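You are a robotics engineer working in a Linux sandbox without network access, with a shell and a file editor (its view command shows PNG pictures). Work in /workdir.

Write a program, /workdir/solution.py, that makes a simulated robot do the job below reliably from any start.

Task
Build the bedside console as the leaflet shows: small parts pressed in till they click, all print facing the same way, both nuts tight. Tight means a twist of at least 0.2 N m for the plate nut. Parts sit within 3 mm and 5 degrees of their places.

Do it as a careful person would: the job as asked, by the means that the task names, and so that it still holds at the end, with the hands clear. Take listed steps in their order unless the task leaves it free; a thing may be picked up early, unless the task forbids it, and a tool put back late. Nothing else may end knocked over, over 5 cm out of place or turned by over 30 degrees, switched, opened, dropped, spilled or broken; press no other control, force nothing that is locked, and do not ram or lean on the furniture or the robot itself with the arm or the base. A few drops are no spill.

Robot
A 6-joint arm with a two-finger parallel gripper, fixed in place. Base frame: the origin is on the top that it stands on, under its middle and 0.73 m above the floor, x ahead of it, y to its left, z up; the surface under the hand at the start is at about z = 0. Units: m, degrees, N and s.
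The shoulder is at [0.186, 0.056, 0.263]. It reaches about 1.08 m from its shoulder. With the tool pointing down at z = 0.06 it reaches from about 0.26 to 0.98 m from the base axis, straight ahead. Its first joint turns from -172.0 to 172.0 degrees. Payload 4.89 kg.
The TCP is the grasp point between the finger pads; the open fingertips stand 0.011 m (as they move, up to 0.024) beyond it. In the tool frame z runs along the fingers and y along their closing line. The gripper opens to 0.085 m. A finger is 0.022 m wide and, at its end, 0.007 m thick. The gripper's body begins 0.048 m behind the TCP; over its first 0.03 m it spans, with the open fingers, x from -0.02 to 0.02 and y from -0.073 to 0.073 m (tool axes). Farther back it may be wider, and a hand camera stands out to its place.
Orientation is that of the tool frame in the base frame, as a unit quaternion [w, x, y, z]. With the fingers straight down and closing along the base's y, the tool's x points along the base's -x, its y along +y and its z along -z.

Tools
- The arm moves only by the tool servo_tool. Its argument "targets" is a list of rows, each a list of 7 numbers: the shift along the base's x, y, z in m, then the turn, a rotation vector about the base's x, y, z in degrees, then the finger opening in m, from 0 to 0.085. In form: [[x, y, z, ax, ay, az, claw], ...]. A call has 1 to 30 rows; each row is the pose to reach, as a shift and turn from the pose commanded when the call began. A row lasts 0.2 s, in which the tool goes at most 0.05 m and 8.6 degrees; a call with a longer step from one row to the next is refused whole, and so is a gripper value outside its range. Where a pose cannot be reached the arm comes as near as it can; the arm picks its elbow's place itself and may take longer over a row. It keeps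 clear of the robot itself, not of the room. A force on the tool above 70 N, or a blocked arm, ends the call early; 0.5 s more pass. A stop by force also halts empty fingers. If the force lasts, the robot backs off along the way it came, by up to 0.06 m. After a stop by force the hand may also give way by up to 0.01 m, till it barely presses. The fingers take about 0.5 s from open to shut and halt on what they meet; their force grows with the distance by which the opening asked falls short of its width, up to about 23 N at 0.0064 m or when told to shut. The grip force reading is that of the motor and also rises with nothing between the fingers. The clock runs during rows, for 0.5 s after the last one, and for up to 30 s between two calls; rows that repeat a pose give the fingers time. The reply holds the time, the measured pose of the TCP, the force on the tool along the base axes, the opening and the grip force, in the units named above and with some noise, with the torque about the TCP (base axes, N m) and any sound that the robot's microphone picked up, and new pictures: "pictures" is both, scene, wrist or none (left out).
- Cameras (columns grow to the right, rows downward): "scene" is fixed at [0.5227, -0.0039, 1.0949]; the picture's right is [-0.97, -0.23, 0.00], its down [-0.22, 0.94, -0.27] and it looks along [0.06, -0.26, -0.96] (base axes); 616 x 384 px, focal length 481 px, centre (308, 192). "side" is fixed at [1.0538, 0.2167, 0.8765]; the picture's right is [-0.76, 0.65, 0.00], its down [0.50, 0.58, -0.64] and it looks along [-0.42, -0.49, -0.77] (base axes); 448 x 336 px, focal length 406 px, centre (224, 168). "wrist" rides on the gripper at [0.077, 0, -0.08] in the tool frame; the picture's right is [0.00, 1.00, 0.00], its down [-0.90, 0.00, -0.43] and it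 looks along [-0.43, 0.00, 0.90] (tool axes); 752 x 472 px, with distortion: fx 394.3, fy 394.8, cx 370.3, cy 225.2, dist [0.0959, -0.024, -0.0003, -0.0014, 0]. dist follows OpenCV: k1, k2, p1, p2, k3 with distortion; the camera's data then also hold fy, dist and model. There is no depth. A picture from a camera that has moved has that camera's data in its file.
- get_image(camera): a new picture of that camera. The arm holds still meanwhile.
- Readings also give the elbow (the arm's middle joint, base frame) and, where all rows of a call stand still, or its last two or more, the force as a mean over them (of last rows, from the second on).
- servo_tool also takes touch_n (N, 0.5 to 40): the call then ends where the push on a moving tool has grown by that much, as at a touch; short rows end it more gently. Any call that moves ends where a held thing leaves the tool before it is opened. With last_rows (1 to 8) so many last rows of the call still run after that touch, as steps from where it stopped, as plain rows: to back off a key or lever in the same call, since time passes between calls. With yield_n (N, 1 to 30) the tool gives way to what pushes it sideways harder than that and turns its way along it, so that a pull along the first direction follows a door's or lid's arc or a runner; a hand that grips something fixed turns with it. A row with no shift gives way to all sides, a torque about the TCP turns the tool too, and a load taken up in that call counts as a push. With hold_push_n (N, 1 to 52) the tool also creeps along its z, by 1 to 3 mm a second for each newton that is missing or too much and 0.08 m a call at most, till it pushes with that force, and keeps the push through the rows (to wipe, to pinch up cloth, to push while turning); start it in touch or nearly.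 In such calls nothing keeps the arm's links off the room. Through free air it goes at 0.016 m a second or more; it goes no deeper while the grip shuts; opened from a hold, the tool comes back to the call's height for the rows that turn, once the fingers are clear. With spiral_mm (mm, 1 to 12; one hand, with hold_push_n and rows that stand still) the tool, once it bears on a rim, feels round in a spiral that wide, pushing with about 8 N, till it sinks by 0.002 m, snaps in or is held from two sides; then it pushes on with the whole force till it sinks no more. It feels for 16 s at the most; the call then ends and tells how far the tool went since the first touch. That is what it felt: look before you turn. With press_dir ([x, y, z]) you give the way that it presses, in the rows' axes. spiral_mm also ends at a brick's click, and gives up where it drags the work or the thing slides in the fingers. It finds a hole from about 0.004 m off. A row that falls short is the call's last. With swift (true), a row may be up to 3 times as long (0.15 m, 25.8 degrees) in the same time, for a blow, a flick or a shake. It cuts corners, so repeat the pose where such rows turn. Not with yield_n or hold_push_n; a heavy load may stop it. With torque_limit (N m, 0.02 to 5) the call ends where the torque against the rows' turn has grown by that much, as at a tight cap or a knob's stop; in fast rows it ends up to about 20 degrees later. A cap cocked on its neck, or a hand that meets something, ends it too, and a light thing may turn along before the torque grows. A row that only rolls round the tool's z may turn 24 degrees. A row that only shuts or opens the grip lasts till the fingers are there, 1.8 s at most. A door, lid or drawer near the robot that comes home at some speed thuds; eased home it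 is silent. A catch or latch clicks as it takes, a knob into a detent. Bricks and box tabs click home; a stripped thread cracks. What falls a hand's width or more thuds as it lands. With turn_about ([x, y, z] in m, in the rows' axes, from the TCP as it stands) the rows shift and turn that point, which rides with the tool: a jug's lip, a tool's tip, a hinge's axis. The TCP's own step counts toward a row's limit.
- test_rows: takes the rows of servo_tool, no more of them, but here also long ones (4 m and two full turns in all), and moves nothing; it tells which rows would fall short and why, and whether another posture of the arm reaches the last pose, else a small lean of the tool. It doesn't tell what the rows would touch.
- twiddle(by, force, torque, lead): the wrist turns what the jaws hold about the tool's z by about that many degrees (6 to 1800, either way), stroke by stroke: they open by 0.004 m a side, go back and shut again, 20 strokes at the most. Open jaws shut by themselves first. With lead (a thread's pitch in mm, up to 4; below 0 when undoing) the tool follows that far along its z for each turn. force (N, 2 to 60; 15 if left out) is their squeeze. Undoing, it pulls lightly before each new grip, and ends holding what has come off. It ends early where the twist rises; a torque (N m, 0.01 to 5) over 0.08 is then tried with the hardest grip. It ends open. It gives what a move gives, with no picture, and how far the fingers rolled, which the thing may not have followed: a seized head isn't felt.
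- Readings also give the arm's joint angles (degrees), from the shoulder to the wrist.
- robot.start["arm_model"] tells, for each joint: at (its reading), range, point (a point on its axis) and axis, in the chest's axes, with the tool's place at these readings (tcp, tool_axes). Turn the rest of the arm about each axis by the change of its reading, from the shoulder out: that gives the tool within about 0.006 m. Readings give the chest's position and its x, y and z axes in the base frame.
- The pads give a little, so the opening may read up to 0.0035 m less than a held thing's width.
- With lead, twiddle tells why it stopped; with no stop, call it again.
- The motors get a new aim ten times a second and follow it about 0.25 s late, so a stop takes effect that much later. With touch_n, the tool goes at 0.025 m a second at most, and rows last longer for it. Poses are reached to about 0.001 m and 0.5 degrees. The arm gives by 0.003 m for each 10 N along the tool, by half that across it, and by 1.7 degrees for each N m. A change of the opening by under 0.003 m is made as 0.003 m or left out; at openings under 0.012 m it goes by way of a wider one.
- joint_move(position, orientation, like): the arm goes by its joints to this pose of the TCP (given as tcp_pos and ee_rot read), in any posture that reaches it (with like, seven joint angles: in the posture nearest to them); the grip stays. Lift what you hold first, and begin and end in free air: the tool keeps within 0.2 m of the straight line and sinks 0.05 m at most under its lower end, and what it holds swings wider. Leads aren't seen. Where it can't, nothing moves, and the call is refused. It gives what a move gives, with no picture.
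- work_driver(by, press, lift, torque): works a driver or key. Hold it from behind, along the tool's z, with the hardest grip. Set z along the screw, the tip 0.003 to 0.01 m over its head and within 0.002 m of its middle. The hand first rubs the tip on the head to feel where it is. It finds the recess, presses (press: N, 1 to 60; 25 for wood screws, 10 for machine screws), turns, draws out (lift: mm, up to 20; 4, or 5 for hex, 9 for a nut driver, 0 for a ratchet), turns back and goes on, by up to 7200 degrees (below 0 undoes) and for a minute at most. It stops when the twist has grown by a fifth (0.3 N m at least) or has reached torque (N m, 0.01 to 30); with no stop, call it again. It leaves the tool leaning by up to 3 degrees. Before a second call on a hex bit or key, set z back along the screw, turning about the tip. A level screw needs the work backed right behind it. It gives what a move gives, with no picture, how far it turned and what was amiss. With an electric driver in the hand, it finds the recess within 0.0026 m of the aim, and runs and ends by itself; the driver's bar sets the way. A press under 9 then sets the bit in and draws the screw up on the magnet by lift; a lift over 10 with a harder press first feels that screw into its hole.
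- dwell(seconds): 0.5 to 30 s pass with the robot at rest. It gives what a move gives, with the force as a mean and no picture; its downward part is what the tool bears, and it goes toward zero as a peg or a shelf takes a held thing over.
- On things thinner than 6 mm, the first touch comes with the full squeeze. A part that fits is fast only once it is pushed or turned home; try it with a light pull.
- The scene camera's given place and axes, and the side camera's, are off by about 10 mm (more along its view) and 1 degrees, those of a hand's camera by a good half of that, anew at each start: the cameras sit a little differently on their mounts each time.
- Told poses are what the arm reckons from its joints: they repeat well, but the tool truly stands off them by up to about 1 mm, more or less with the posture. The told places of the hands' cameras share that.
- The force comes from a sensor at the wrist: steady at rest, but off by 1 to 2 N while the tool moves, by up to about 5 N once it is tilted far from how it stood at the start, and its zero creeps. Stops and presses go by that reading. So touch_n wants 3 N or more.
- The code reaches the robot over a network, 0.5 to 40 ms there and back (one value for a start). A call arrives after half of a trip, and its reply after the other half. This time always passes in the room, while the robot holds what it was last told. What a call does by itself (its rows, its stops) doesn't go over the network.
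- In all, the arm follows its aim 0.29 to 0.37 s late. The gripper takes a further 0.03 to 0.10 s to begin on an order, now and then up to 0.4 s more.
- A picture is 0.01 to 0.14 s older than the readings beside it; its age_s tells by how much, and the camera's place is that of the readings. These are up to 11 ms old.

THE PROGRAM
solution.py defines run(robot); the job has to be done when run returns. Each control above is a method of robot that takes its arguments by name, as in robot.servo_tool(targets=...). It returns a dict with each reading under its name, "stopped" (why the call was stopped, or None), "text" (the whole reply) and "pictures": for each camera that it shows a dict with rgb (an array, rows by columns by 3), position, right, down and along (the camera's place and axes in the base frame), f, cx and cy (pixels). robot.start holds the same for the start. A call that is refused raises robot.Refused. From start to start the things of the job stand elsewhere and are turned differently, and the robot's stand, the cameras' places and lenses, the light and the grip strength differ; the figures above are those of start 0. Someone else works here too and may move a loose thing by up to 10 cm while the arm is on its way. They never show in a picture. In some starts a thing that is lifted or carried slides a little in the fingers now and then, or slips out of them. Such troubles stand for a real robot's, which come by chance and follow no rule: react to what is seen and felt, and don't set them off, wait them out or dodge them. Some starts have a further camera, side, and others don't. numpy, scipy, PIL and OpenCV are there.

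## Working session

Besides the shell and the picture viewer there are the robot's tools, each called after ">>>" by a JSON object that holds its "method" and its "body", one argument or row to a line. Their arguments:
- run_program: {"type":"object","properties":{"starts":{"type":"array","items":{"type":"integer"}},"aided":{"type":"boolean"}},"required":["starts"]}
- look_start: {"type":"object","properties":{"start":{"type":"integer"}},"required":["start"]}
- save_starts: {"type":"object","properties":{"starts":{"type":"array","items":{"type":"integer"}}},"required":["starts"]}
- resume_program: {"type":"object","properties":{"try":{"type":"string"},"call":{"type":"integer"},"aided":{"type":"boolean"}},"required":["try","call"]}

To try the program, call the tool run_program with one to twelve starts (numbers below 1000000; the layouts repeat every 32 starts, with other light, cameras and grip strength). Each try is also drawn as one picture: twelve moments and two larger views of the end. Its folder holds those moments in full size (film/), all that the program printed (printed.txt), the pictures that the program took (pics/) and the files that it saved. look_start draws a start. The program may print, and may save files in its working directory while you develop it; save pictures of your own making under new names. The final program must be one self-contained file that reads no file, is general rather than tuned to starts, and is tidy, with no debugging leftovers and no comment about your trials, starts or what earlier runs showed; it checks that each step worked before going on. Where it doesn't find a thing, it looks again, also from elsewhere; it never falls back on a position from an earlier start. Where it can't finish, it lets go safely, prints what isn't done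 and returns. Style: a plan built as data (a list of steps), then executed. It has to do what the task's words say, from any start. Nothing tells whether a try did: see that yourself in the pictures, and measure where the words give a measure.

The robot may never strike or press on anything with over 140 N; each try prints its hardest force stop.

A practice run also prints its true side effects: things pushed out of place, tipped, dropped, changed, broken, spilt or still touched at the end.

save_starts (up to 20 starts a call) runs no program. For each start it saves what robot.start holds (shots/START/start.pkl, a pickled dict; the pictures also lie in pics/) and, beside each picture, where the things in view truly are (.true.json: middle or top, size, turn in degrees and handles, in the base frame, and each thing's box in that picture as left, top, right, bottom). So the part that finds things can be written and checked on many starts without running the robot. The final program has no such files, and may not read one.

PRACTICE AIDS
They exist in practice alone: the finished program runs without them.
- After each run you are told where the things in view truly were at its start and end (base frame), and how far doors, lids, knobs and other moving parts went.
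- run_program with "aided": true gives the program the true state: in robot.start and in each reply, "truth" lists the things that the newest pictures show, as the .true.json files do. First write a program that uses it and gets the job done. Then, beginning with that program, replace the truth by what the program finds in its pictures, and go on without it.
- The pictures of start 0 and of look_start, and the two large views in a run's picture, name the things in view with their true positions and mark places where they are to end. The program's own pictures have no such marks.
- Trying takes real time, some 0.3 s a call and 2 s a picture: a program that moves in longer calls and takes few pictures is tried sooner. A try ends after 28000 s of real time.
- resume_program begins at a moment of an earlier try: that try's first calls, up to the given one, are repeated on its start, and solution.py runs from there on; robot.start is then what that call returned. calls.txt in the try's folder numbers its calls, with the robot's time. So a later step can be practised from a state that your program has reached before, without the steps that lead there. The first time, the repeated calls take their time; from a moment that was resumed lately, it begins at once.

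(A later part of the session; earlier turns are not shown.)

```bash
cd /workdir; cat src/e_find.py
```

```text
# ---------------------------------------------------------------- finding the leaflet

LEAFLET_SLOPE = twist([0, 0, 0, np.radians(64), 0, 0])


def spot_leaflet(shots, chassis):
    """Likeness and pose of the middle of the foot of the leaflet behind the chassis."""
    pattern = np.full((100, 380, 3), (190, 180, 160), np.uint8)
    pattern[13:84, 210:362] = (150, 115, 45)
    for x, y, width, depth in WINDOWS:
        cv2.fillConvexPoly(pattern, (oblong(width, depth, 0, x, y)[:, :2] / 2
                                     + (286, 48)).astype(np.int32), (130, 130, 130))
    cv2.fillConvexPoly(pattern, np.array([(63, 50), (82, 93), (191, 64), (178, 12)]), (125, 95, 40))
    pattern = tints(cv2.GaussianBlur(pattern, (0, 0), 2)[::4, ::4])
    best = (-1.0, None)
    for behind in np.arange(0.12, 0.36, 0.005):
        plane = chassis @ frame(y=behind) @ LEAFLET_SLOPE @ frame(y=0.048)
        views = [shot.plan(plane, (0.5, 0.048), 0.004) for shot in shots
                 if apply(inverse(plane), shot.eye)[2] > 0.1]
        if not views:
            continue
        count = sum(covered.astype(np.float32) for _, covered in views)[..., None]
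        total = sum(tints(image) * covered[..., None] for image, covered in views)
        mean = (total + 0.1 * total.sum((0, 1)) / max(count.sum(), 1)) / (count + 0.1)
        likeness = cv2.matchTemplate(mean.astype(np.float32), pattern, cv2.TM_CCOEFF_NORMED)[0]
        if likeness.max() > best[0]:
            best = likeness.max(), chassis @ frame(likeness.argmax() * 0.004 - 0.33, behind)
    return best


# ---------------------------------------------------------------- finding the parts

def colour_likeness(tint, colour, white):
    """Near 1 where tints are those of a colour, whether lit, in the shade or washed out."""
    seen, expected = tint - tints(white), tints(white * colour) - tints(white)
    hue = expected[..., :2]
    share = np.clip((seen[..., :2] * hue).sum(-1) / ((hue * hue).sum(-1) + 1e-3), 0.65, 1.1)
    red, blue = (seen[..., k] - share * hue[..., k] for k in (0, 1))
    return np.exp(-0.5 * (((red - blue) / 0.65) ** 2 + ((red + blue) / 0.35) ** 2
                          + ((seen[..., 2] - expected[..., 2]) / 0.3) ** 2))


def slopes(image):
    """A picture's slopes along its rows and columns, and as vectors of twice their angle."""
    root = np.sqrt(image.astype(np.float32))
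    gx, gy = (cv2.Sobel(root, -1, k, 1 - k, scale=0.25) for k in (1, 0))
    return gx, gy, (gx * gx - gy * gy).sum(2), 2 * (gx * gy).sum(2)


class TopView:
    """Many shots laid on one level plane: mean tints, and edges as doubled-angle vectors."""

    def __init__(self, shots, plane, half, pitch, cover):
        self.plane, self.pitch = plane, pitch
        total = weights = 0
        for shot in shots:
            image, covered = shot.plan(plane, half, pitch)
            rows, columns = covered.shape
            v, u = np.mgrid[0:rows:8, 0:columns:8]
            points = self.place(u.ravel(), v.ravel(), covered.shape)
            weight = (~hidden(points, shot.eye, cover)) / (
                0.05 + np.linalg.norm(points - shot.eye, axis=1)) ** 4
            weight = cv2.resize(weight.reshape(u.shape).astype(np.float32), (columns, rows))
            weight *= cv2.erode(covered.astype(np.uint8), np.ones((3, 3), np.uint8))
            _, _, cos, sin = slopes(image)
            norm = np.hypot(cos, sin) + 0.5 ** 2
            total = total + np.dstack([tints(image), cos / norm, sin / norm]) * weight[..., None]
            weights = weights + weight
        mean = total / (weights[..., None] + 1e-3)
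        self.tint, self.edge = mean[..., :3], (mean[..., 3].copy(), mean[..., 4].copy())

    def place(self, u, v, shape):
        return apply(self.plane, np.c_[u - shape[1] // 2, v - shape[0] // 2, 0 * u] * self.pitch)

    def candidates(self, kind, white, taken):
        """The likeliest poses of a part whose top lies in the plane, off the boxes taken."""
        x, y, z = kind.edges[:, PLACE].T / MM
        outer = (np.abs(x) > kind.size[0] / 2 - 1.1) | (np.abs(y) > kind.size[1] / 2 - 1.1)
        outline = kind.edges[(np.abs(z - kind.top) < 1.2) & (np.abs(kind.edges[:, ALONG] @ UP) < 0.5)
                             & (outer | (kind.symmetry < 360) | kind.large)]
        step = np.degrees(4 * self.pitch / (np.hypot(*kind.size[:2]) * MM))
        colour = colour_likeness(self.tint, kind.colour, white).astype(np.float32)
        reach = int(np.linalg.norm(outline[:, :2], axis=1).max() / self.pitch) + 3

        def summed(image, points, values):
            kernel = np.zeros((2 * reach + 1, 2 * reach + 1), np.float32)
            u, v = (points[:, :2] / self.pitch + reach).round().astype(int).T
            np.add.at(kernel, (v, u), values / len(points))
            return cv2.filter2D(image, -1, cv2.GaussianBlur(kernel, (0, 0), 0.6),
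                                borderType=cv2.BORDER_CONSTANT)

        best, best_turn = np.zeros_like(colour), np.zeros_like(colour)
        for turn in np.arange(0, 360 if kind is PLATE else min(kind.symmetry, 180) or 1, step):
            points = apply(frame(yaw=turn), outline[:, PLACE])
            angles = 2 * (np.arctan2(outline[:, 4], outline[:, 3]) + np.radians(turn))
            score = -(summed(self.edge[0], points, np.cos(angles))
                      + summed(self.edge[1], points, np.sin(angles)))
            score *= summed(colour, apply(frame(yaw=turn), top_points(kind)), 1.0)
            best_turn[score > best] = turn
            best = np.maximum(best, score)
        poses = []
        while len(poses) < 6 and best.max() > 0.08:
            v, u = np.unravel_index(best.argmax(), best.shape)
            x, y, z = self.place(u, v, best.shape)[0]
            pose = frame(x, y, z, yaw_of(self.plane) + best_turn[v, u])
            if not overlaps(kind, pose, taken):
                poses.append(pose)
            cv2.circle(best, (int(u), int(v)), 6, 0, -1)
        return poses


def top_points(kind):
    """Points on a part's top face."""
    if kind.large:
        return kind.skin[:, PLACE]
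    u, v = np.mgrid[-0.25:0.26:0.1, -0.25:0.26:0.1]
    return np.c_[u.ravel() * kind.size[0], v.ravel() * kind.size[1], np.full(u.size, kind.top)] * MM


def overlaps(kind, pose, boxes):
    """Whether an upright part would stand on or in any of the boxes."""
    points = apply(pose, top_points(kind)) * [1, 1, 0] + 1.5 * MM * UP
    return clearance(np.c_[points, np.full(len(points), 2 * MM)], boxes) < 0


def best_views(shots, points, cover, count=4):
    """The shots that show these points best."""
    merits = [shot.sees(points, cover).mean() ** 2 / np.linalg.norm(points.mean(0) - shot.eye)
              for shot in shots]
    return [shots[k] for k in np.argsort(merits)[::-1][:count] if merits[k] > 0.3 * max(merits)]


def print_contrast(kind, pose, shots):
    """How much more print there is at a part's label than where it would be after a half turn,
    as the logarithm of the ratio; None if no shot shows both places."""
    x, y, width, depth, axis = kind.label
    energies = []
    for shot in shots:
        views = [shot.plan(pose @ frame(yaw=turn) @ frame(x * MM, y * MM, kind.top * MM),
                           (width * MM / 2, depth * MM / 2), 0.5 * MM) for turn in (0, 180)]
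        if unit(apply(inverse(pose), shot.eye))[2] > 0.45 and all(covered.all() for _, covered in views):
            energies.append([np.mean(np.diff(np.log(image.mean(2) + 12), axis=1 - axis) ** 2) + 1e-5
                             for image, _ in views])
    return np.subtract(*np.log(np.sum(energies, axis=0))) if energies else None


def colour_match(kind, pose, shots, white, cover):
    """How well the colours that the shots show on a part agree with those of its kind."""
    places, normals = apply(pose, kind.skin[:, PLACE]), kind.skin[:, NORMAL] @ pose[:3, :3].T
    total, weights = 0.0, 1e-3
    for shot in shots:
        weight = np.maximum((unit(shot.eye - places) * normals).sum(1), 0) * shot.sees(places, cover)
        seen = tints(shot.rgb[shot.cells(shot.project(places))])
        total += weight @ colour_likeness(seen, kind.skin[:, COLOUR], white)
        weights += weight.sum()
    return total / weights


@dataclass
class Sighting:
    """A pose that a part may have. The merit tells how well shape, colour and print fit there,
    and the weight how much evidence there is for it."""
    kind: Kind
    pose: np.ndarray
    merit: float = 0.0
    weight: float = 0.0


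def examine(kind, guess, shots, white, cover, spread=IN_PLANE):
    """Fits a part near a guess."""
    views = best_views(shots, apply(guess, kind.skin[:, PLACE]), cover)
    if not views:
        return Sighting(kind, guess)
    pose, merit, count = fit(kind.edges, guess, views, kind.core, cover, spread)
    merit *= np.sqrt(colour_match(kind, pose, views, white, cover))
    contrast = print_contrast(kind, pose, views) if kind.label else None
    if contrast is not None:
        merit *= 1 + 0.15 * np.tanh(contrast - 0.5)
    return Sighting(kind, pose, merit, (merit - 0.25) * count / len(views))


def sightings(kinds, shots, middle, half, white, cover, taken):
    """Where parts of these kinds may stand upright on the table, the likeliest first."""
    found, views = [], {}
    for kind in kinds:
        pitch = 3 * MM if kind.large else 1.5 * MM
        level = min((3, 16, 23, 34), key=lambda z: abs(z - kind.top)) * MM
        if (level, pitch) not in views:
            views[level, pitch] = TopView(shots, raised(middle, level), half, pitch, cover)
        found += [examine(kind, raised(pose, -level) @ frame(yaw=turn), shots, white, cover + taken)
                  for pose in views[level, pitch].candidates(kind, white, taken)
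                  for turn in ((0, 180) if kind.symmetry == 360 else (0,))]
    return sorted(found, key=lambda sighting: -sighting.merit)


# ---------------------------------------------------------------- finding a part that has fallen

class Clues:
    """A shot made ready for rating many poses of one kind of part at once."""

    def __init__(self, shot, kind, white):
        self.shot, smooth = shot, cv2.GaussianBlur(shot.rgb.astype(np.float32), (0, 0), 0.8)
        gx, gy, cos, sin = slopes(smooth)
        ridges = cv2.Canny(*((100 * g).astype(np.int16) for g in (gx, gy)), 14, 28, L2gradient=True) > 0
        angles = np.arctan2(sin, cos)
        self.gaps = np.array([
            cv2.distanceTransform(np.uint8(~ridges | (np.cos(angles - k * np.pi / 4) > -0.7)), cv2.DIST_L2, 3)
            for k in range(8)])
        colours, self.which = np.unique(kind.skin[:, COLOUR], axis=0, return_inverse=True)
        self.colours = np.array([colour_likeness(tints(smooth), colour, white) for colour in colours])
        self.edges, self.skin = kind.edges.astype(np.float32), kind.skin.astype(np.float32)

    def rate(self, poses, slack, samples):
        """For each pose, the share of its edges that lie within about `slack` metres of one in
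        the picture, and the share of its skin that has the right colour."""
        shot, to_camera = self.shot, (inverse(self.shot.pose) @ poses).astype(np.float32)
        turn, shift = to_camera[:, :3, :3].transpose(0, 2, 1), to_camera[:, None, :3, 3]
        eye = -(shift @ to_camera[:, :3, :3])[:, 0]

        def facing(rows, normal):
            return eye @ rows[:, normal].T > (rows[:, normal] * rows[:, PLACE]).sum(1)

        def share(values, visible, cells):
            return (np.where(shot.free[cells], values, 0.3) * visible).sum(1) / (visible.sum(1) + 1)

        edges = self.edges[np.linspace(0, len(self.edges) - 1, samples).astype(int)]
        places, along = edges[:, PLACE] @ turn + shift, edges[:, ALONG] @ turn
        du, dv = (along[..., k] * places[..., 2] - places[..., k] * along[..., 2] for k in (0, 1))
        cells = shot.cells(shot.pixels(places))
        gaps = self.gaps[((np.arctan2(dv, du) * (8 / np.pi) + 16.5).astype(int) % 8, *cells)]
        a, b = facing(edges, FACE_A), facing(edges, FACE_B)
        shape = share(1 / (1 + (gaps * places[..., 2] / (slack * shot.lens[0, 0])) ** 2),
                      np.where(edges[:, OUTLINE] > 0, a ^ b, a | b), cells)
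        rows = np.linspace(0, len(self.skin) - 1, min(samples // 2, len(self.skin))).astype(int)
        cells = shot.cells(shot.pixels(self.skin[rows, PLACE] @ turn + shift))
        return shape, share(self.colours[(self.which.ravel()[rows], *cells)],
                            facing(self.skin[rows], NORMAL), cells)


class Ground:
    """The height of the table and of the things on it, round a pose on the table."""
    PITCH, CELLS = 2 * MM, 500

    def __init__(self, middle, boxes):
        self.corner, self.table = middle[:2, 3] - self.PITCH * self.CELLS / 2, middle[2, 3]
        self.heights = np.full((self.CELLS, self.CELLS), self.table, np.float32)
        corners = np.array(list(itertools.product((-1, 1), repeat=3)))
        for points in sorted((apply(pose, half * corners) for pose, half in boxes),
                             key=lambda points: points[:, 2].max()):
            cv2.fillConvexPoly(self.heights, cv2.convexHull(self.cells(points)), points[:, 2].max())

    def cells(self, points):
        return np.clip((points[..., :2] - self.corner) / self.PITCH, 0, self.CELLS - 1).astype(np.int32)

    def gap(self, kind, poses):
        """How far a part floats over the ground in each of these poses."""
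        points = kind.hull[::3 if kind.large else 5] @ poses[:, :3, :3].transpose(0, 2, 1) + poses[:, None, :3, 3]
        cells = self.cells(points)
        return (points[..., 2] - self.heights[cells[..., 1], cells[..., 0]]).min(1)

    def bears(self, kind, pose):
        """Whether a part can lie so: not in the air, and not inside another thing."""
        centre = apply(pose, kind.centre)
        column, row = self.cells(centre)
        return self.gap(kind, pose[None])[0] < 0.006 and (kind.large or centre[2] > self.heights[row, column] - 0.007)


def likely_poses(kind, near, scatter, shots, white, ground):
    """Poses round a place in which a part may lie, however it has fallen. Many random poses are
    let down on the ground, and the best of them are improved in ever smaller steps."""
    random = np.random.default_rng(len(shots))
    clues = [Clues(shot, kind, white) for shot in shots]
    quarter_turns = Rotation.create_group("O").as_matrix()

    def rate(poses, slack, samples):
        ratings = []
        for batch in np.array_split(poses, len(poses) // 2000 + 1):
            shape, colour = np.mean([clue.rate(batch, slack, samples) for clue in clues], axis=0)
            gap = ground.gap(kind, batch)
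            ratings.append(shape * colour - 20 * np.maximum(np.abs(gap + 0.003) - 0.006, 0))
        return np.concatenate(ratings)

    def shaken(poses, count, shift, turns):
        """So many copies of each pose, shifted at random and turned about the part's centre."""
        poses = np.repeat(poses, count, axis=0)
        centres = poses[:, :3, :3] @ kind.centre + poses[:, :3, 3] + random.normal(0, shift, (len(poses), 3))
        poses[:, :3, :3] = turns(poses[:, :3, :3])
        poses[:, :3, 3] = centres - poses[:, :3, :3] @ kind.centre
        return poses

    def tipped(spread):
        return lambda axes: Rotation.from_rotvec(random.normal(0, spread, (len(axes), 3))).as_matrix() @ axes

    def tumbled(axes):
        flat = tipped((0, 0, 4))(quarter_turns[random.integers(24, size=len(axes))])
        return np.where(random.random((len(axes), 1, 1)) < 0.5, flat, tipped(2)(flat))

    def let_down(poses):
        poses[:, 2, 3] -= np.concatenate([ground.gap(kind, batch) for batch in np.array_split(poses, 50)])
        return poses

    def best_of(poses, count, slack, samples, keep):
        """The best of each run of `count` poses, and of these the `keep` best."""
        ratings = rate(poses, slack, samples).reshape(-1, count)
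        best = np.arange(len(ratings)) * count + ratings.argmax(1)
        return poses[best[np.argsort(-ratings.max(1))[:keep]]]

    def improved(poses, schedule):
        for step, keep in schedule:
            trials = shaken(poses, 30, step, tipped(step / np.abs(kind.hull - kind.centre).max()))
            trials[::30] = poses
            poses = best_of(trials, 30, max(0.7 * step, 0.8 * MM), 120, keep)
        return poses

    def distinct(poses, count):
        chosen = []
        for pose in poses:
            if all(not alike(kind, pose, other) for other in chosen):
                chosen.append(pose)
        return np.array(chosen[:count])

    turns = tipped((0.12, 0.08, 0.25)) if kind.large else tumbled
    poses = best_of(let_down(shaken(near[None], int(1.3e6 * scatter), scatter, turns)), 1, 4 * MM, 48, 400)
    if not kind.large:
        poses = best_of(let_down(shaken(poses, 150, 4 * MM, tumbled)), 150, 3 * MM, 48, 300)
    poses = improved(poses, [(4 * MM, 200), (3 * MM, 150), (3 * MM, 100), (2 * MM, 80), (2 * MM, 60),
                             (1.2 * MM, 60), (1.2 * MM, 60), (0.7 * MM, 60)])
    if not kind.large:
        poses = shaken(distinct(poses, 3), 24, 0, lambda axes: axes @ np.resize(quarter_turns, axes.shape))
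        poses = improved(poses, [(2 * MM, 72), (1.2 * MM, 60), (1.2 * MM, 50), (0.7 * MM, 50)])
    return distinct(poses, 12)


def alike(kind, a, b):
    """Whether two poses of a part look much the same."""
    off = inverse(a) @ b
    spin = abs(wrap(yaw_of(off) * 360 / kind.symmetry)) * kind.symmetry / 360 if kind.symmetry else 0
    return (np.linalg.norm(apply(off, kind.centre) - kind.centre) < 5 * MM
            and max(tilt_of(off), spin) < (3 if kind.large else 15))


def levelled(kind, pose, table):
    """The pose laid flat on the table if it is nearly so."""
    if not kind.symmetry:
        pose = pose @ frame(yaw=np.degrees(np.arctan2(pose[2, 1], pose[2, 0])))
    for rest in kind.rests():
        off = pose @ inverse(rest)
        flat = frame(*apply(pose, kind.centre)[:2], table, yaw_of(off)) @ rest
        if np.abs(apply(flat, kind.hull) - apply(pose, kind.hull)).max() < 2.5 * MM:
            return flat
    return pose
```

```bash
cd /workdir; cat src/f_bench.py
```

```text
# ---------------------------------------------------------------- knowing the bench

WORK_AREA = (0.56, 0.42)    # half sizes of the area round the chassis where the kit lies
BEYOND = [box(540, 1500, -600, 200, 0, 70), box(540, 1500, 200, 600, 0, 280),
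          box(-1500, -540, -600, 600, 0, 200)]


@dataclass(eq=False)
class Part:
    kind: Kind
    pose: np.ndarray = None     # None while it is not known where the part is
    last_seen: np.ndarray = None
    mounted: bool = False

    def lose(self, near):
        self.last_seen, self.pose, self.mounted = near, None, False


class Bench:
    """What is known of the chassis, the leaflet and the parts, and how to look at them."""

    def __init__(self, arm, kinds):
        self.arm, self.parts = arm, [Part(kind) for kind in kinds]
        self.mount, self.white = np.eye(4), None
        self.chassis = self.leaflet = None
        self.console_lost = False

    def tall_things(self):
        """The stand, the leaflet and the wall behind it; till the leaflet is found, any place
        where it may be."""
        if self.chassis is None:
            return STAND_BOXES + [box(-2000, 2000, -2000, 2000, 0, 200)]
        foot, half = (self.chassis @ frame(y=0.2), 330) if self.leaflet is None else (self.leaflet, 214)
        return (STAND_BOXES + placed(foot @ LEAFLET_SLOPE, [box(-half, half, 0, 305, -90, 1)])
                + placed(foot, [box(-half, half, 80, 210, 0, 150), box(-2000, 2000, 205, 400, 0, 1500)]))

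    def low_things(self, without=None, sockets=SOCKET_BLOCK):
        boxes = placed(self.chassis, CHASSIS_BOXES + sockets)
        for part in self.parts:
            if part.pose is not None and part is not without:
                boxes += placed(part.pose, part.kind.boxes)
        return boxes

    def cover(self, without=None):
        return self.tall_things() + self.low_things(without)

    def obstacles(self, without=None):
        if self.chassis is None:
            return self.tall_things()
        sockets = SOCKET_WALLS if without and self.is_on_console(without) else SOCKET_BLOCK
        return self.tall_things() + placed(self.chassis, BEYOND) + self.low_things(without, sockets)

    def is_on_console(self, part):
        return overlaps(part.kind, part.pose, placed(self.chassis, CHASSIS_BOXES))

    def travel(self, goal, load=None, held=None, speed=1.0, beyond=()):
        """Goes to a pose if there is a free way and the poses beyond it can be reached too."""
        balls = hand_balls(round(self.arm.width, 3))
        way = route(self.arm.aim, goal, balls if load is None else np.vstack([balls, load]),
                    self.obstacles(held), speed)
        if way is None or not self.arm.can_reach(way + list(beyond)):
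            return False
        self.arm.follow(way)
        return True

    def shot(self):
        return Shot(self.arm.picture(), self.mount, self.arm.pose, self.arm.width)

    def look_at(self, point, height, turn=0.0, lean=0.0):
        """A shot of a point from this height, the camera facing `turn` off the way outward from
        the arm's base as nearly as there is room for; None if there is none."""
        outward = bearing(frame(*point))[0] - 12
        obstacles, cover = self.obstacles(), self.tall_things()
        options = itertools.product((0, 25, -25, 50, -50, 90, -90, 130, -130, 165, -165),
                                    (0, 12, -12, 24, -24, 36, 48), (1.0, 1.3))
        for aside, tip, farther in sorted(options, key=lambda o: abs(o[0]) / 4 + abs(o[1]) + 60 * o[2]):
            tool = tool_pose(point, outward + turn + aside, lean + tip) @ frame(z=-height * farther)
            eye = apply(tool, [0.077, 0, -0.08])
            if (room_for(tool, hand_balls(0.085), obstacles) > 0.025
                    and (self.chassis is None or not hidden(np.array([point]), eye, cover)[0])
                    and self.travel(tool)):
                return self.shot()
        return None

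    def looks_at(self, point, height, turns, lean=0.0):
        return [shot for shot in (self.look_at(point, height, turn, lean) for turn in turns) if shot]

    def find_chassis(self):
        """Finds the chassis in the fixed cameras' pictures, or else with the hand camera."""
        def anywhere(shot):
            return spot_chassis(shot, frame(0.45), 0.65, range(0, 360, 5), 0.005)

        def from_the_hand():
            for direction, radius in itertools.product((0, -35, 35, -70, 70), (0.55, 0.8)):
                self.chassis = None
                shot = self.look_at(from_polar(direction, radius, 0, 0, 0)[:3, 3], 0.36)
                if shot:
                    yield anywhere(shot)

        fixed = [anywhere(Shot(picture)) for name, picture in self.arm.robot.start["pictures"].items()
                 if name != "wrist"]
        for likeness, guess in itertools.chain(sorted(fixed, key=lambda s: -s[0]), from_the_hand()):
            if likeness > 0.5:
                self.chassis = guess
                shot = self.look_at(guess[:3, 3], 0.3)
                if shot:
                    likeness, self.chassis = spot_chassis(shot, guess, 0.12, range(-40, 41, 2), 0.003)
                    if likeness > 0.55:
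                        return shot
        raise Trouble("the chassis was not found")

    def calibrate(self):
        """Finds the chassis and measures it and the camera's mount; gives the shots taken."""
        views = ((0, 0.17, -110, 0), (-0.05, 0.13, 0, 0), (0.05, 0.13, 80, 0), (0, 0.17, 160, 0),
                 (0, 0.2, 20, 25))
        for aside in (0, 30, -30):
            shots = [self.find_chassis()]
            for x, height, turn, lean in views:
                shots += self.looks_at(apply(self.chassis, [x, 0, 0]), height, [turn + aside], lean)
            rough = [spot_chassis(shot, self.chassis, 0.04, range(-4, 5, 2), 0.002)[1] for shot in shots]
            chassis, mount, quality = calibrate(shots, rough)
            if quality > 0.6 and len(shots) > 3:
                self.chassis, self.mount = chassis, mount
                for shot in shots:
                    shot.remount(mount)
                return shots
        raise Trouble("the chassis could not be measured")

    def fitted(self):
        """The kinds of the mounted parts, and their seats."""
        return [(part.kind, inverse(self.chassis) @ part.pose) for part in self.parts if part.mounted]

    def fit_console(self, guess, shots, others):
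        """Fits the chassis together with all that is mounted on it."""
        edges, own = [CHASSIS_EDGES], CHASSIS_BOXES[:1] + SOCKET_WALLS
        for kind, seat in self.fitted():
            edges, own = edges + [edges_at(seat, kind.edges[::2])], own + placed(seat, kind.boxes)
        return fit(np.vstack(edges), guess, shots, own, self.tall_things() + others, IN_PLANE)

    def move_console(self, chassis, least):
        """Takes a new pose for the console if it has shifted by more than a least amount."""
        ends = [[-STUD_X * MM, 0, 0], [STUD_X * MM, 0, 0]]
        if np.linalg.norm(apply(chassis, ends) - apply(self.chassis, ends), axis=1).mean() > least:
            for part in self.parts:
                if part.mounted:
                    part.pose = chassis @ inverse(self.chassis) @ part.pose
            self.chassis = chassis

    def track_console(self, others):
        """Looks whether the console is still about where it was, and follows a small shift."""
        chassis, quality, count = self.fit_console(self.chassis, [self.shot()], others)
        if count > 100 and quality > 0.5:
            self.move_console(chassis, 3 * MM)
        self.console_lost = count > 45 and quality < 0.42

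    def find_console(self):
        """Measures the console again, in case it has been shifted; it stays lost if it is hidden."""
        for turns in ((0, 90), (-90, 170)):
            shots = self.looks_at(self.chassis[:3, 3], 0.26, turns)
            guesses = [spot_chassis(shot, self.chassis, 0.13, range(-44, 45, 2), 0.003, self.fitted())[1]
                       for shot in shots]
            if shots:
                fits = [self.fit_console(guess, shots, []) for guess in [self.chassis] + guesses]
                chassis, quality, _ = max(fits, key=lambda result: result[1])
                if quality > 0.5:
                    self.move_console(chassis, 1.5 * MM)
                    self.console_lost = False
                    return

    def cover_area(self, shots, views):
        """Adds shots till every spot of the work area that can be seen is in so many of them."""
        x, y = np.mgrid[-0.48:0.49:0.06, -0.33:0.34:0.06]
        spots = apply(self.chassis, np.c_[x.ravel(), y.ravel(), np.full(x.size, 0.02)])
        cover = self.tall_things()
        spots = spots[[clearance(np.array([[*spot, 0.005], [*(spot + 0.06 * UP), 0]]), cover) > 0
                       for spot in spots]]

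        def shown(shot):
            return shot.sees(spots, cover) & (np.linalg.norm(spots - shot.eye, axis=1) < 0.5)

        lacking = views - sum(shown(shot).astype(int) for shot in shots) + np.zeros(len(spots))
        apart = np.linalg.norm(spots[:, None] - spots[None], axis=2)
        while (lacking > 0).any():
            gain = (apart < 0.16) @ (lacking > 0) - 12 * np.linalg.norm(spots - self.arm.pose[:3, 3], axis=1)
            target = np.where(lacking > 0, gain, -np.inf).argmax()
            shot = self.look_at(spots[target], 0.25, 35 * (len(shots) % 3 - 1))
            if shot:
                shots.append(shot)
                lacking -= shown(shot) & (apart[target] > 0.01)
            lacking[target] -= 1 if shot else views

    def lost(self):
        return [part for part in self.parts if part.pose is None]

    def standing(self, kinds, shots, middle, half):
        """The sightings of parts that stand upright on a free place of the table."""
        return sightings(kinds, shots, middle, half, self.white, self.tall_things(),
                         self.low_things() + placed(self.chassis, BEYOND))

    def identify(self, shots):
        """Gives places to the lost parts that the shots show, to the plainest ones first."""
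        for large, least in ((True, 0.6), (False, 0.66), (False, 0.55)):
            kinds = dict.fromkeys(part.kind for part in self.lost() if part.kind.large == large)
            for found in self.standing(kinds, shots, self.chassis, np.add(WORK_AREA, 0.15 * large)):
                wanting = [part for part in self.lost() if part.kind is found.kind]
                if wanting and found.merit > least and not overlaps(found.kind, found.pose, self.low_things()):
                    wanting[0].pose = found.pose

    def survey(self, shots):
        """Seeks the lost parts all over the work area."""
        for views in (2, 4):
            self.cover_area(shots, views)
            if self.white is None:
                self.white = np.median([np.median(shot.rgb[shot.free > 0], axis=0) for shot in shots], axis=0)
            if self.leaflet is None:
                likeness, foot = spot_leaflet(shots, self.chassis)
                self.leaflet = foot if likeness > 0.55 else None
            self.identify(shots)
            if not self.lost():
                return

    def seek(self, part, near, turns):
        """Looks for a lost part round a pose, however it lies, and then at the likeliest spot
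        from close by; tells whether it is there."""
        kind, middle = part.kind, frame(*near[:2, 3], self.chassis[2, 3])
        shots = self.looks_at(middle[:3, 3], 0.3 if kind.large else 0.2, turns)
        cover, ground = self.cover(), Ground(middle, self.low_things())

        def likeliest(guesses, views):
            found = [examine(kind, guess, views, self.white, cover, FREE) for guess in guesses]
            found = [sighting for sighting in found if ground.bears(kind, sighting.pose)]
            most = max((sighting.weight for sighting in found), default=0)
            return max((sighting for sighting in found if sighting.weight > 0.75 * most),
                       key=lambda sighting: sighting.merit, default=Sighting(kind, near))

        if not shots:
            return False
        upright = [found.pose for found in self.standing([kind], shots, middle, (0.18, 0.18))[:4]]
        best = likeliest(upright + list(likely_poses(kind, near, 0.045, shots, self.white, ground)), shots)
        if best.merit > 0.35 and not kind.large:
            shots = self.looks_at(apply(best.pose, kind.centre), 0.09, (-135, -45, 45, 135), 25) or shots
            best = likeliest([best.pose, *likely_poses(kind, best.pose, 0.01, shots, self.white, ground)], shots)
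        if best.merit > 0.45:
            part.pose = levelled(kind, best.pose, ground.table)
        return part.pose is not None

    def search(self):
        """Seeks each lost part round the place where it last was, then everywhere on the table
        in case it stands upright, and then in a wider round."""
        self.arm.set_fingers(0.085)
        if self.console_lost:
            self.find_console()
        for part in self.lost():
            for turns in ((0, 90, -90), (160, 45, -45)):
                if part.last_seen is None or self.seek(part, part.last_seen, turns):
                    break
        if self.lost():
            self.survey([])
        for part in self.lost():
            for radius, direction in itertools.product((0.1, 0.2), range(0, 360, 60)):
                shift = apply(frame(yaw=direction + 300 * radius), [radius, 0, 0])
                if part.last_seen is None or self.seek(part, frame(*shift) @ part.last_seen, (0, 80, -80)):
                    break

    def review(self, target):
        """Measures a part from where the hand is, and checks its loose neighbours; those that
        are not there any more count as lost."""
        shots, kind, pose = [self.shot()], target.kind, target.pose
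        for part in self.parts:
            if part.pose is None or part.mounted or part is target or distance(part.pose, pose) > 0.15:
                continue
            cover = self.cover(part)
            if (shots[0].sees(apply(part.pose, top_points(part.kind)), cover).all()
                    and examine(part.kind, part.pose, shots, self.white, cover).merit < 0.25):
                part.lose(part.pose)
        guesses = [pose] + [frame(*apply(frame(yaw=yaw_of(pose) + turn), [step * MM, 0, 0])) @ pose
                            for turn in (0, 90, 180, 270) for step in (4, 8)]
        if kind.label and tilt_of(pose) < 3:
            guesses.append(pose @ frame(yaw=180))
        found = max((examine(kind, guess, shots, self.white, self.cover(target)) for guess in guesses),
                    key=lambda sighting: sighting.merit)
        if not kind.symmetry and tilt_of(pose) < 3:
            found.pose[:3, :3] = pose[:3, :3]
        target.pose = found.pose
        if found.merit < 0.4:
            target.lose(pose)

    def lies_at(self, part, goal):
        """Looks whether a part lies at a pose."""
        self.arm.set_fingers(0.085)
        shots = self.looks_at(goal[:3, 3], 0.17 if part.kind.large else 0.1, (0, 90), 20)
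        found = examine(part.kind, goal, shots, self.white, self.cover(part), FREE)
        points = part.kind.hull if part.kind.large else part.kind.centre
        return found.merit > 0.4 and np.abs(apply(found.pose, points) - apply(goal, points)).max() < 3 * MM
```

```bash
cd /workdir; cat src/g_work.py
```

```text
# ---------------------------------------------------------------- grips

STEEPEST = 70       # the most that the tool leans, in degrees
UPRIGHT = np.eye(4)


@dataclass
class Grip:
    """A way to hold a part: the tool's pose in the part's axes, the width between the fingers,
    and how much of that is lost as they shut and turn the part square."""
    pose: np.ndarray
    width: float
    cost: float = 0.0
    askew: float = 0.0

    def load(self, kind):
        """Balls round the held part, in the tool's axes."""
        return balls_in(placed(inverse(self.pose), kind.boxes))

    def slant(self, pose):
        """How far the tool leans when the part has this pose."""
        return 180 - tilt_of(pose @ self.pose)

    def suits(self, rest):
        """Whether the hand keeps off the table when the part lies on it so."""
        balls = balls_at(rest @ self.pose, hand_balls(round(self.width, 3)))
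        return self.slant(rest) < STEEPEST and (balls[:, 2] - balls[:, 3]).min() > -1.5 * MM


def pinch(kind, x, y, turn, width, lean=0.0, cost=0.0, higher=0.0):
    """A grip from above at a place on a part, given in mm, with the tool turned and leaning."""
    slant = np.radians(abs(lean))
    tips = 5 + 11 * np.sin(slant) if lean else kind.grip + higher
    hold = max(tips, 0.65 * min(kind.size[2], 26))
    back = finger_length(width * MM) - (hold - tips) / np.cos(slant) * MM
    tool = tool_pose(np.array([x, y, hold]) * MM, turn, lean) @ frame(z=-back)
    return Grip(tool, width * MM, cost)


def straight_grips(kind):
    """The grips with which a part can be mounted."""
    width, depth, _ = kind.size
    if kind is SURROUND:
        return [pinch(kind, x, y, turn, 9.5, cost=abs(x) / 20 + higher, higher=higher)
                for x in (0, -6, 6) for y in (-63.3, 63.3) for turn in (0, 180) for higher in (0, 5)]
    if kind is PLATE:
        return [pinch(kind, 0, 2, turn, 8) for turn in (0, 180)]
    if not kind.symmetry:
        return [pinch(kind, 0, 0, turn, width) for turn in range(0, 360, 20)]
    return [pinch(kind, 0, 0, turn, width if turn % 180 else depth, cost=0.3 * bool(turn % 180))
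            for turn in (0, 90, 180, 270)]


def edge_grips(kind):
    """The grips with which a large part can be moved out of an awkward place."""
    if kind is SURROUND:
        places = ([(x, y, 0, 9.5) for x in (0, -60, 60, -110, 110) for y in (-63.3, 63.3)]
                  + [(x, 0, 90, 9.5) for x in (-145.3, 145.3)])
    else:
        places = [(x, 2, 0, 8) for x in (0, -18, 18, -34, 34)]
    return [pinch(kind, x, y, turn + half, across, lean, abs(x) / 100)
            for x, y, turn, across in places for half in (0, 180)
            for lean in (0, 15, -15, 30, -30, 45, -45)]


def square_tools(kind, up):
    """The tool's orientations, as steep as can be, that close squarely on a small part."""
    if kind.symmetry:
        lines = list(np.eye(3))
    elif abs(up[2]) > 0.9:
        lines = [frame(yaw=turn)[:3, 0] for turn in range(0, 180, 20)]
    else:
        lines = [unit(np.cross(up, UP)), UP]
    for closing in lines + [-closing for closing in lines]:
        if abs(closing @ up) < 0.9:
            down, tool = unit((closing @ up) * closing - up), np.eye(4)
            tool[:3, :3] = np.c_[np.cross(closing, down), closing, down]
            yield tool


def body_grips(kind, pose):
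    """The grips on a small part, whichever way it lies: at its middle or at the corner that is
    nearest to the hand, and square to its faces or askew."""
    up, body = pose[2, :3], np.array([*kind.size[:2], kind.top]) * MM
    outline = np.vstack([kind.hull, kind.size[2] * MM * UP]) - kind.centre
    can_turn = np.abs(up).max() > 0.998 if kind.symmetry else abs(up[2]) < 0.1
    skews = (0, 12, -12, 24, -24, 38, -38) if can_turn else (0,)
    grips = []
    for square, skew, lean in itertools.product(square_tools(kind, up), skews, range(-63, 64, 9)):
        leaning = square @ pitched(lean)
        tool = twist([0, 0, 0, *np.radians(skew) * up]) @ leaning
        across = np.linalg.norm(square[:3, 1] * body)
        inset = 7 * MM + across / 2 * np.tan(np.radians(abs(skew)))
        corner = np.maximum(body / 2 - inset, 0) if kind.symmetry else 3 * MM * UP
        corner = corner * np.sign(np.round(-leaning[:3, 2], 1))
        for cost, shift, tips in ((0, 0, 5), (0.4, 0, 0), (0.6, corner, 5), (1.2, corner, 0)):
            spanned = max(across, 2 * np.abs((outline - shift) @ tool[:3, 1]).max())
            held = frame(*kind.centre + shift) @ tool @ frame(z=tips * MM - finger_length(across))
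            grips.append(Grip(held, spanned, cost + abs(skew) / 12 + abs(square[2, 1]), spanned - across))
    return [grip for grip in grips if grip.slant(pose) < STEEPEST and grip.width < 0.075]


def next_grips(kind, rest):
    """The grips with which a part that lies so can be mounted, or else tipped toward upright."""
    if not tilt_of(rest):
        return straight_grips(kind)
    goals = [goal for goal in kind.rests() if round(tilt_of(rest) - tilt_of(goal)) == 90]
    return [grip for grip in body_grips(kind, rest) if grip.askew < MM and grip.suits(rest)
            and any(40 < grip.slant(goal) < 60 and grip.suits(goal) for goal in goals)]


def turned_alike(a, b):
    """Whether two poses of the tool put the fingers in much the same way."""
    turn = inverse(a) @ b
    return tilt_of(turn) < 8 and abs(wrap(2 * yaw_of(turn))) < 70


def varied(ways, count):
    """The first few ways, passing over those that are much like several earlier ones."""
    chosen = []
    for way in ways:
        if len(chosen) < count and sum(turned_alike(way[1].pose, other[1].pose) for other in chosen) < 3:
            chosen.append(way)
    return chosen


# ---------------------------------------------------------------- taking and putting down

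class Hand:
    """Takes parts, carries them and puts them down."""

    def __init__(self, arm, bench):
        self.arm, self.bench = arm, bench
        self.held = self.grip = None
        self.misses = []    # the tool's poses in grips that have failed

    def room_at(self, part, pose, grip, spare):
        """The least gap to other things while the hand comes to a part at a pose, open by
        `spare` more than its width, and shuts on it."""
        obstacles, tool = self.bench.obstacles(part), pose @ grip.pose
        opened, shut = (hand_balls(round(grip.width + more, 3)) for more in (spare, 0))
        room = room_for(tool, opened, obstacles)
        if room > 0:
            room = min(room, room_for(tool, shut, obstacles),
                       *(room_for(tool @ frame(z=-back), opened, obstacles) for back in (0.02, 0.045, 0.08)))
        return room

    def ways_to_take(self, part, pose, grips):
        """The grips that have room at a pose, each with its cost and its opening."""
        ways = []
        for grip in grips:
            for spare in (0.016, 0.01, 0.006):
                room = self.room_at(part, pose, grip, spare)
                if room > 0.002 or room < -0.01:
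                    break
            if room > 0.0005:
                tool = pose @ grip.pose
                misses = sum(distance(tool, miss) < 0.02 and turned_alike(tool, miss) for miss in self.misses)
                cost = (grip.cost + grip.slant(pose) / 40 + 60 * (0.016 - spare)
                        + 200 * max(0, 0.006 - room) + misses)
                ways.append((cost, grip, grip.width + spare))
        return sorted(ways, key=lambda way: way[0])

    def can_carry(self, part, grip, start, goal):
        balls = np.vstack([hand_balls(round(grip.width, 3)), grip.load(part.kind)])
        return any(route(start @ grip.pose, goal @ frame(yaw=turn) @ grip.pose, balls,
                         self.bench.obstacles(part)) for turn in (0, 180)[:1 + (part.kind is SURROUND)])

    def ways_to_mount(self, part, pose, seat):
        """Grip, opening and final pose for each way from a pose to the seat, the best first."""
        kind, ways = part.kind, []
        if tilt_of(pose) > 3:
            return []
        for cost, grip, opening in self.ways_to_take(part, pose, straight_grips(kind)):
            tool = pose @ grip.pose
            if kind.large and not self.can_carry(part, grip, pose, raised(seat, 0.05)):
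                continue
            for turn in range(0, 360, kind.symmetry or 45):
                final = seat @ frame(yaw=turn)
                room = self.room_at(part, raised(final, 0.008 * (kind is NUT)), grip, 0.004)
                if room > (-0.002 if kind is SURROUND else 0):
                    rolls = posture(tool)[1], posture(final @ grip.pose)[1]
                    ways.append((cost + 200 * max(0, 0.005 - room) + abs(rolls[1] - rolls[0]) / 600
                                 + max(0, max(map(abs, rolls)) - 155) / 20, grip, opening, final))
        return [way[1:] for way in sorted(ways, key=lambda way: way[0])]

    def missed(self, part, tool, text):
        """A trouble after which the part has to be sought again and another grip is preferred."""
        self.misses.append(tool)
        part.lose(part.pose)
        return Trouble(text)

    def grasp(self, part, grip, opening):
        """Looks at a part from close by and grips it; False if there is no way there."""
        arm, planned = self.arm, part.pose
        tool = planned @ grip.pose
        if not self.bench.travel(tool @ frame(z=-0.08), beyond=[tool]):
            return False
        arm.set_fingers(max(opening, 0.06))
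        self.bench.review(part)
        if self.bench.lost() or not alike(part.kind, part.pose, planned):
            raise Trouble("things are not where they were")
        tool, arm.opening = part.pose @ grip.pose, opening
        above = tool @ frame(z=-(max(part.kind.size[2], 30) + 4) * MM)
        arm.follow(line(arm.aim, above, 0.015) + [above])
        arm.settle(above, 0.8 * MM, 0.8)
        if arm.feel(tool, 6):
            raise self.missed(part, tool, "the fingers met something on their way down")
        arm.settle(tool, 0.8 * MM, 0.8)
        arm.set_fingers(0)
        if not -0.0036 - grip.askew < arm.width - grip.width < 0.002:
            arm.set_fingers(opening)
            raise self.missed(part, tool, "the fingers did not close on it as they should")
        self.held, self.grip, arm.sounds = part, Grip(grip.pose, arm.width), ""
        return True

    def is_empty(self):
        return self.arm.width < 0.004 or self.arm.opening > 0

    def held_pose(self):
        return self.arm.pose @ inverse(self.grip.pose)

    def feel(self, goal, force):
        """Goes gently toward a goal with the held part; tells whether something was in the way."""
        touched = self.arm.feel(goal, force)
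        if self.is_empty():
            raise Trouble("it slipped out of the fingers")
        return touched

    def is_fast(self):
        """Tries with a light pull whether the held part is fast on the console."""
        start, pose = self.arm.aim, self.held_pose()
        if (pose[2, 3] > STUD_TOP * MM
                or not overlaps(self.held.kind, pose, placed(self.bench.chassis, CHASSIS_BOXES[:1]))
                or not self.feel(raised(start, 0.014), 5)):
            return False
        self.arm.send(line(self.arm.aim, start, 0.004))
        return True

    def carry(self, pose):
        """Carries the held part to a pose."""
        kind = self.held.kind
        if not self.bench.travel(pose @ self.grip.pose, self.grip.load(kind), self.held,
                                 0.5 if kind.large else 0.85):
            raise Trouble("there is no way to carry it")

    def release(self, pose, spare=0.005):
        """Lets go of the held part, which stays at a pose, and draws the hand back."""
        self.held.pose, self.held = pose, None
        self.arm.set_fingers(self.grip.width + spare)
        self.withdraw()

    def withdraw(self):
        arm = self.arm
        arm.send(line(arm.aim, arm.aim @ frame(z=-0.03), 0.007))
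        above = lifted(arm.aim, arm.aim[2, 3] + 0.04)
        if above is not None:
            arm.go(above)

    def let_go(self):
        """Lets go of the held part, which then has to be sought again."""
        part = self.held
        part.lose(self.held_pose())
        self.release(None, 0.008)

    def lower_and_leave(self, expected=None):
        """Lowers the held part till it touches and leaves it there, in an expected pose or not."""
        for _ in range(4):
            height = apply(self.held_pose(), self.held.kind.hull)[:, 2].min() - self.bench.chassis[2, 3]
            if height < -0.002 or self.feel(raised(self.arm.aim, -min(height + 0.003, 0.1)), 4):
                break
        if expected is None:
            self.let_go()
        else:
            self.release(expected, 0.01)

    def set_down(self, pose, certain=False):
        """Carries the held part to a pose on the table and leaves it there."""
        self.carry(raised(pose, 0.022))
        self.lower_and_leave(pose if certain else None)

    def free_places(self, part, rest, near, keep_free):
        """Poses in which a part lies at ease on the table, the nearest to a pose first."""
        x, y = np.mgrid[-0.36:0.37:0.03, -0.3:0.13:0.03]
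        spots = apply(self.bench.chassis, np.c_[x.ravel(), y.ravel(), 0 * x.ravel()])
        obstacles, body = self.bench.obstacles(part) + list(keep_free), balls_in(part.kind.boxes)
        turns = sorted(range(-180, 180, 30), key=abs)
        for spot in sorted(spots, key=lambda spot: np.linalg.norm(spot - near[:3, 3])):
            if 0.38 < bearing(frame(*spot))[1] < 0.8 and clearance(np.array([[*spot, 0.03]]), obstacles) > 0:
                for turn in turns:
                    place = frame(*spot, yaw_of(near) + turn) @ rest
                    if clearance(balls_at(place, body), obstacles) > 0.028:
                        yield place

    def place_for(self, part, pose, grip, rest, keep_free=()):
        """A free place to which the hand can take a part from a pose to leave it lying so, and
        where there is room for the next grip; None if there is none."""
        grips = next_grips(part.kind, rest)
        places = (place for place in itertools.islice(self.free_places(part, rest, pose, keep_free), 400)
                  if self.room_at(part, raised(place, 0.003), grip, 0.01) > 0.002
                  and any(self.room_at(part, raised(place, 0.003), later, 0.01) > 0.003 for later in grips))
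        return next((place for place in itertools.islice(places, 12)
                     if self.can_carry(part, grip, pose, raised(place, 0.022))), None)

    def move_aside(self, part, keep_free=()):
        """Puts a part on a free place of the table, upright if the hand can turn it so far."""
        kind, upright = part.kind, tilt_of(part.pose) < 3
        grips = (straight_grips(kind) + [grip for grip in edge_grips(kind) if not grip.cost]
                 if kind.large else body_grips(kind, part.pose))
        ways = self.ways_to_take(part, part.pose, grips)
        for tilt in (0,) if kind.large or upright else (0, 90, 180):
            rests = [rest for rest in kind.rests() if round(tilt_of(rest)) == tilt]
            able = [(cost + grip.slant(rest) / 40 + max(grip.slant(rest) - 45, 0) / 10, grip, opening, rest)
                    for cost, grip, opening in ways for rest in rests if grip.suits(rest)]
            for _, grip, opening, rest in varied(sorted(able, key=lambda way: way[0]), 30):
                place = self.place_for(part, part.pose, grip, rest, keep_free)
                if place is not None and self.grasp(part, grip, opening):
                    self.set_down(place, upright and grip.askew < MM)
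                    return True
        return False

    def clear_round(self, part):
        """Moves the nearest loose small part out of the way of another."""
        margin = 0.2 if part.kind.large else 0.11
        zone = [(pose, half + margin) for pose, half in placed(part.pose, part.kind.boxes)]
        gaps = {other: clearance(np.array([[*other.pose[:3, 3], 0]]), zone) for other in self.bench.parts
                if other.pose is not None and not (other is part or other.mounted or other.kind.large)}
        return any(self.move_aside(other, zone) for other in sorted(gaps, key=gaps.get) if gaps[other] < 0)

    def slide(self, part, seat):
        """Slides a large part over the table to a place from which it can be mounted."""
        obstacles, body = self.bench.obstacles(part), balls_in(part.kind.boxes)
        ways = self.ways_to_take(part, part.pose, edge_grips(part.kind))[:12]

        def is_free(pose):
            return ((np.abs(apply(inverse(self.bench.chassis), pose[:3, 3])[:2]) < (0.38, 0.28)).all()
                    and all(clearance(balls_at(raised(pose, z), body), obstacles) > 0.005 for z in (0, 0.07)))

        for length, direction, turn in itertools.product(np.arange(0.03, 0.25, 0.02), range(0, 360, 10),
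                                                         (0, 15, -15)):
            place = frame(*apply(frame(yaw=direction), [length, 0, 0])) @ part.pose @ frame(yaw=turn)
            if not (is_free(place) and self.ways_to_mount(part, place, seat)):
                continue
            for _, grip, opening in ways:
                balls = np.vstack([hand_balls(round(opening, 3)), grip.load(part.kind)])
                if (all(room_for(raised(pose, 0.004) @ grip.pose, balls, obstacles) > 0
                        for pose in line(part.pose, place, 0.01, 2)) and self.grasp(part, grip, opening)):
                    self.arm.follow([pose @ grip.pose for pose in line(part.pose, place, 0.01, 2)])
                    self.lower_and_leave(place)
                    return True
        return False

    def take(self, part, seat):
        """Takes a part so that it can go on its seat and gives the pose in which it is to end;
        or, if it lies too awkwardly for that, puts it in a better place and gives None."""
        for grip, opening, final in self.ways_to_mount(part, part.pose, seat)[:12]:
            if self.can_carry(part, grip, part.pose, raised(final, 0.04)) and self.grasp(part, grip, opening):
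                return final
        on_table = part.pose[2, 3] < 0.005 and tilt_of(part.pose) < 3
        if (part.kind.large and on_table and self.slide(part, seat) or self.move_aside(part)
                or self.clear_round(part)):
            return None
        part.lose(part.pose)
        raise Trouble("no grip reaches it")

    def recover(self):
        """Gets the hand empty and clear after something has gone wrong."""
        part = self.held
        if part and not self.is_empty() and not self.is_fast():
            place = self.place_for(part, self.held_pose(), self.grip, UPRIGHT)
            with contextlib.suppress(Trouble):
                if place is not None and self.grip.suits(UPRIGHT):
                    self.carry(raised(place, 0.022))
            if not self.is_empty():
                self.lower_and_leave()
        if self.held:
            self.let_go()
        elif self.arm.aim[2, 3] < 0.1:
            self.withdraw()
```

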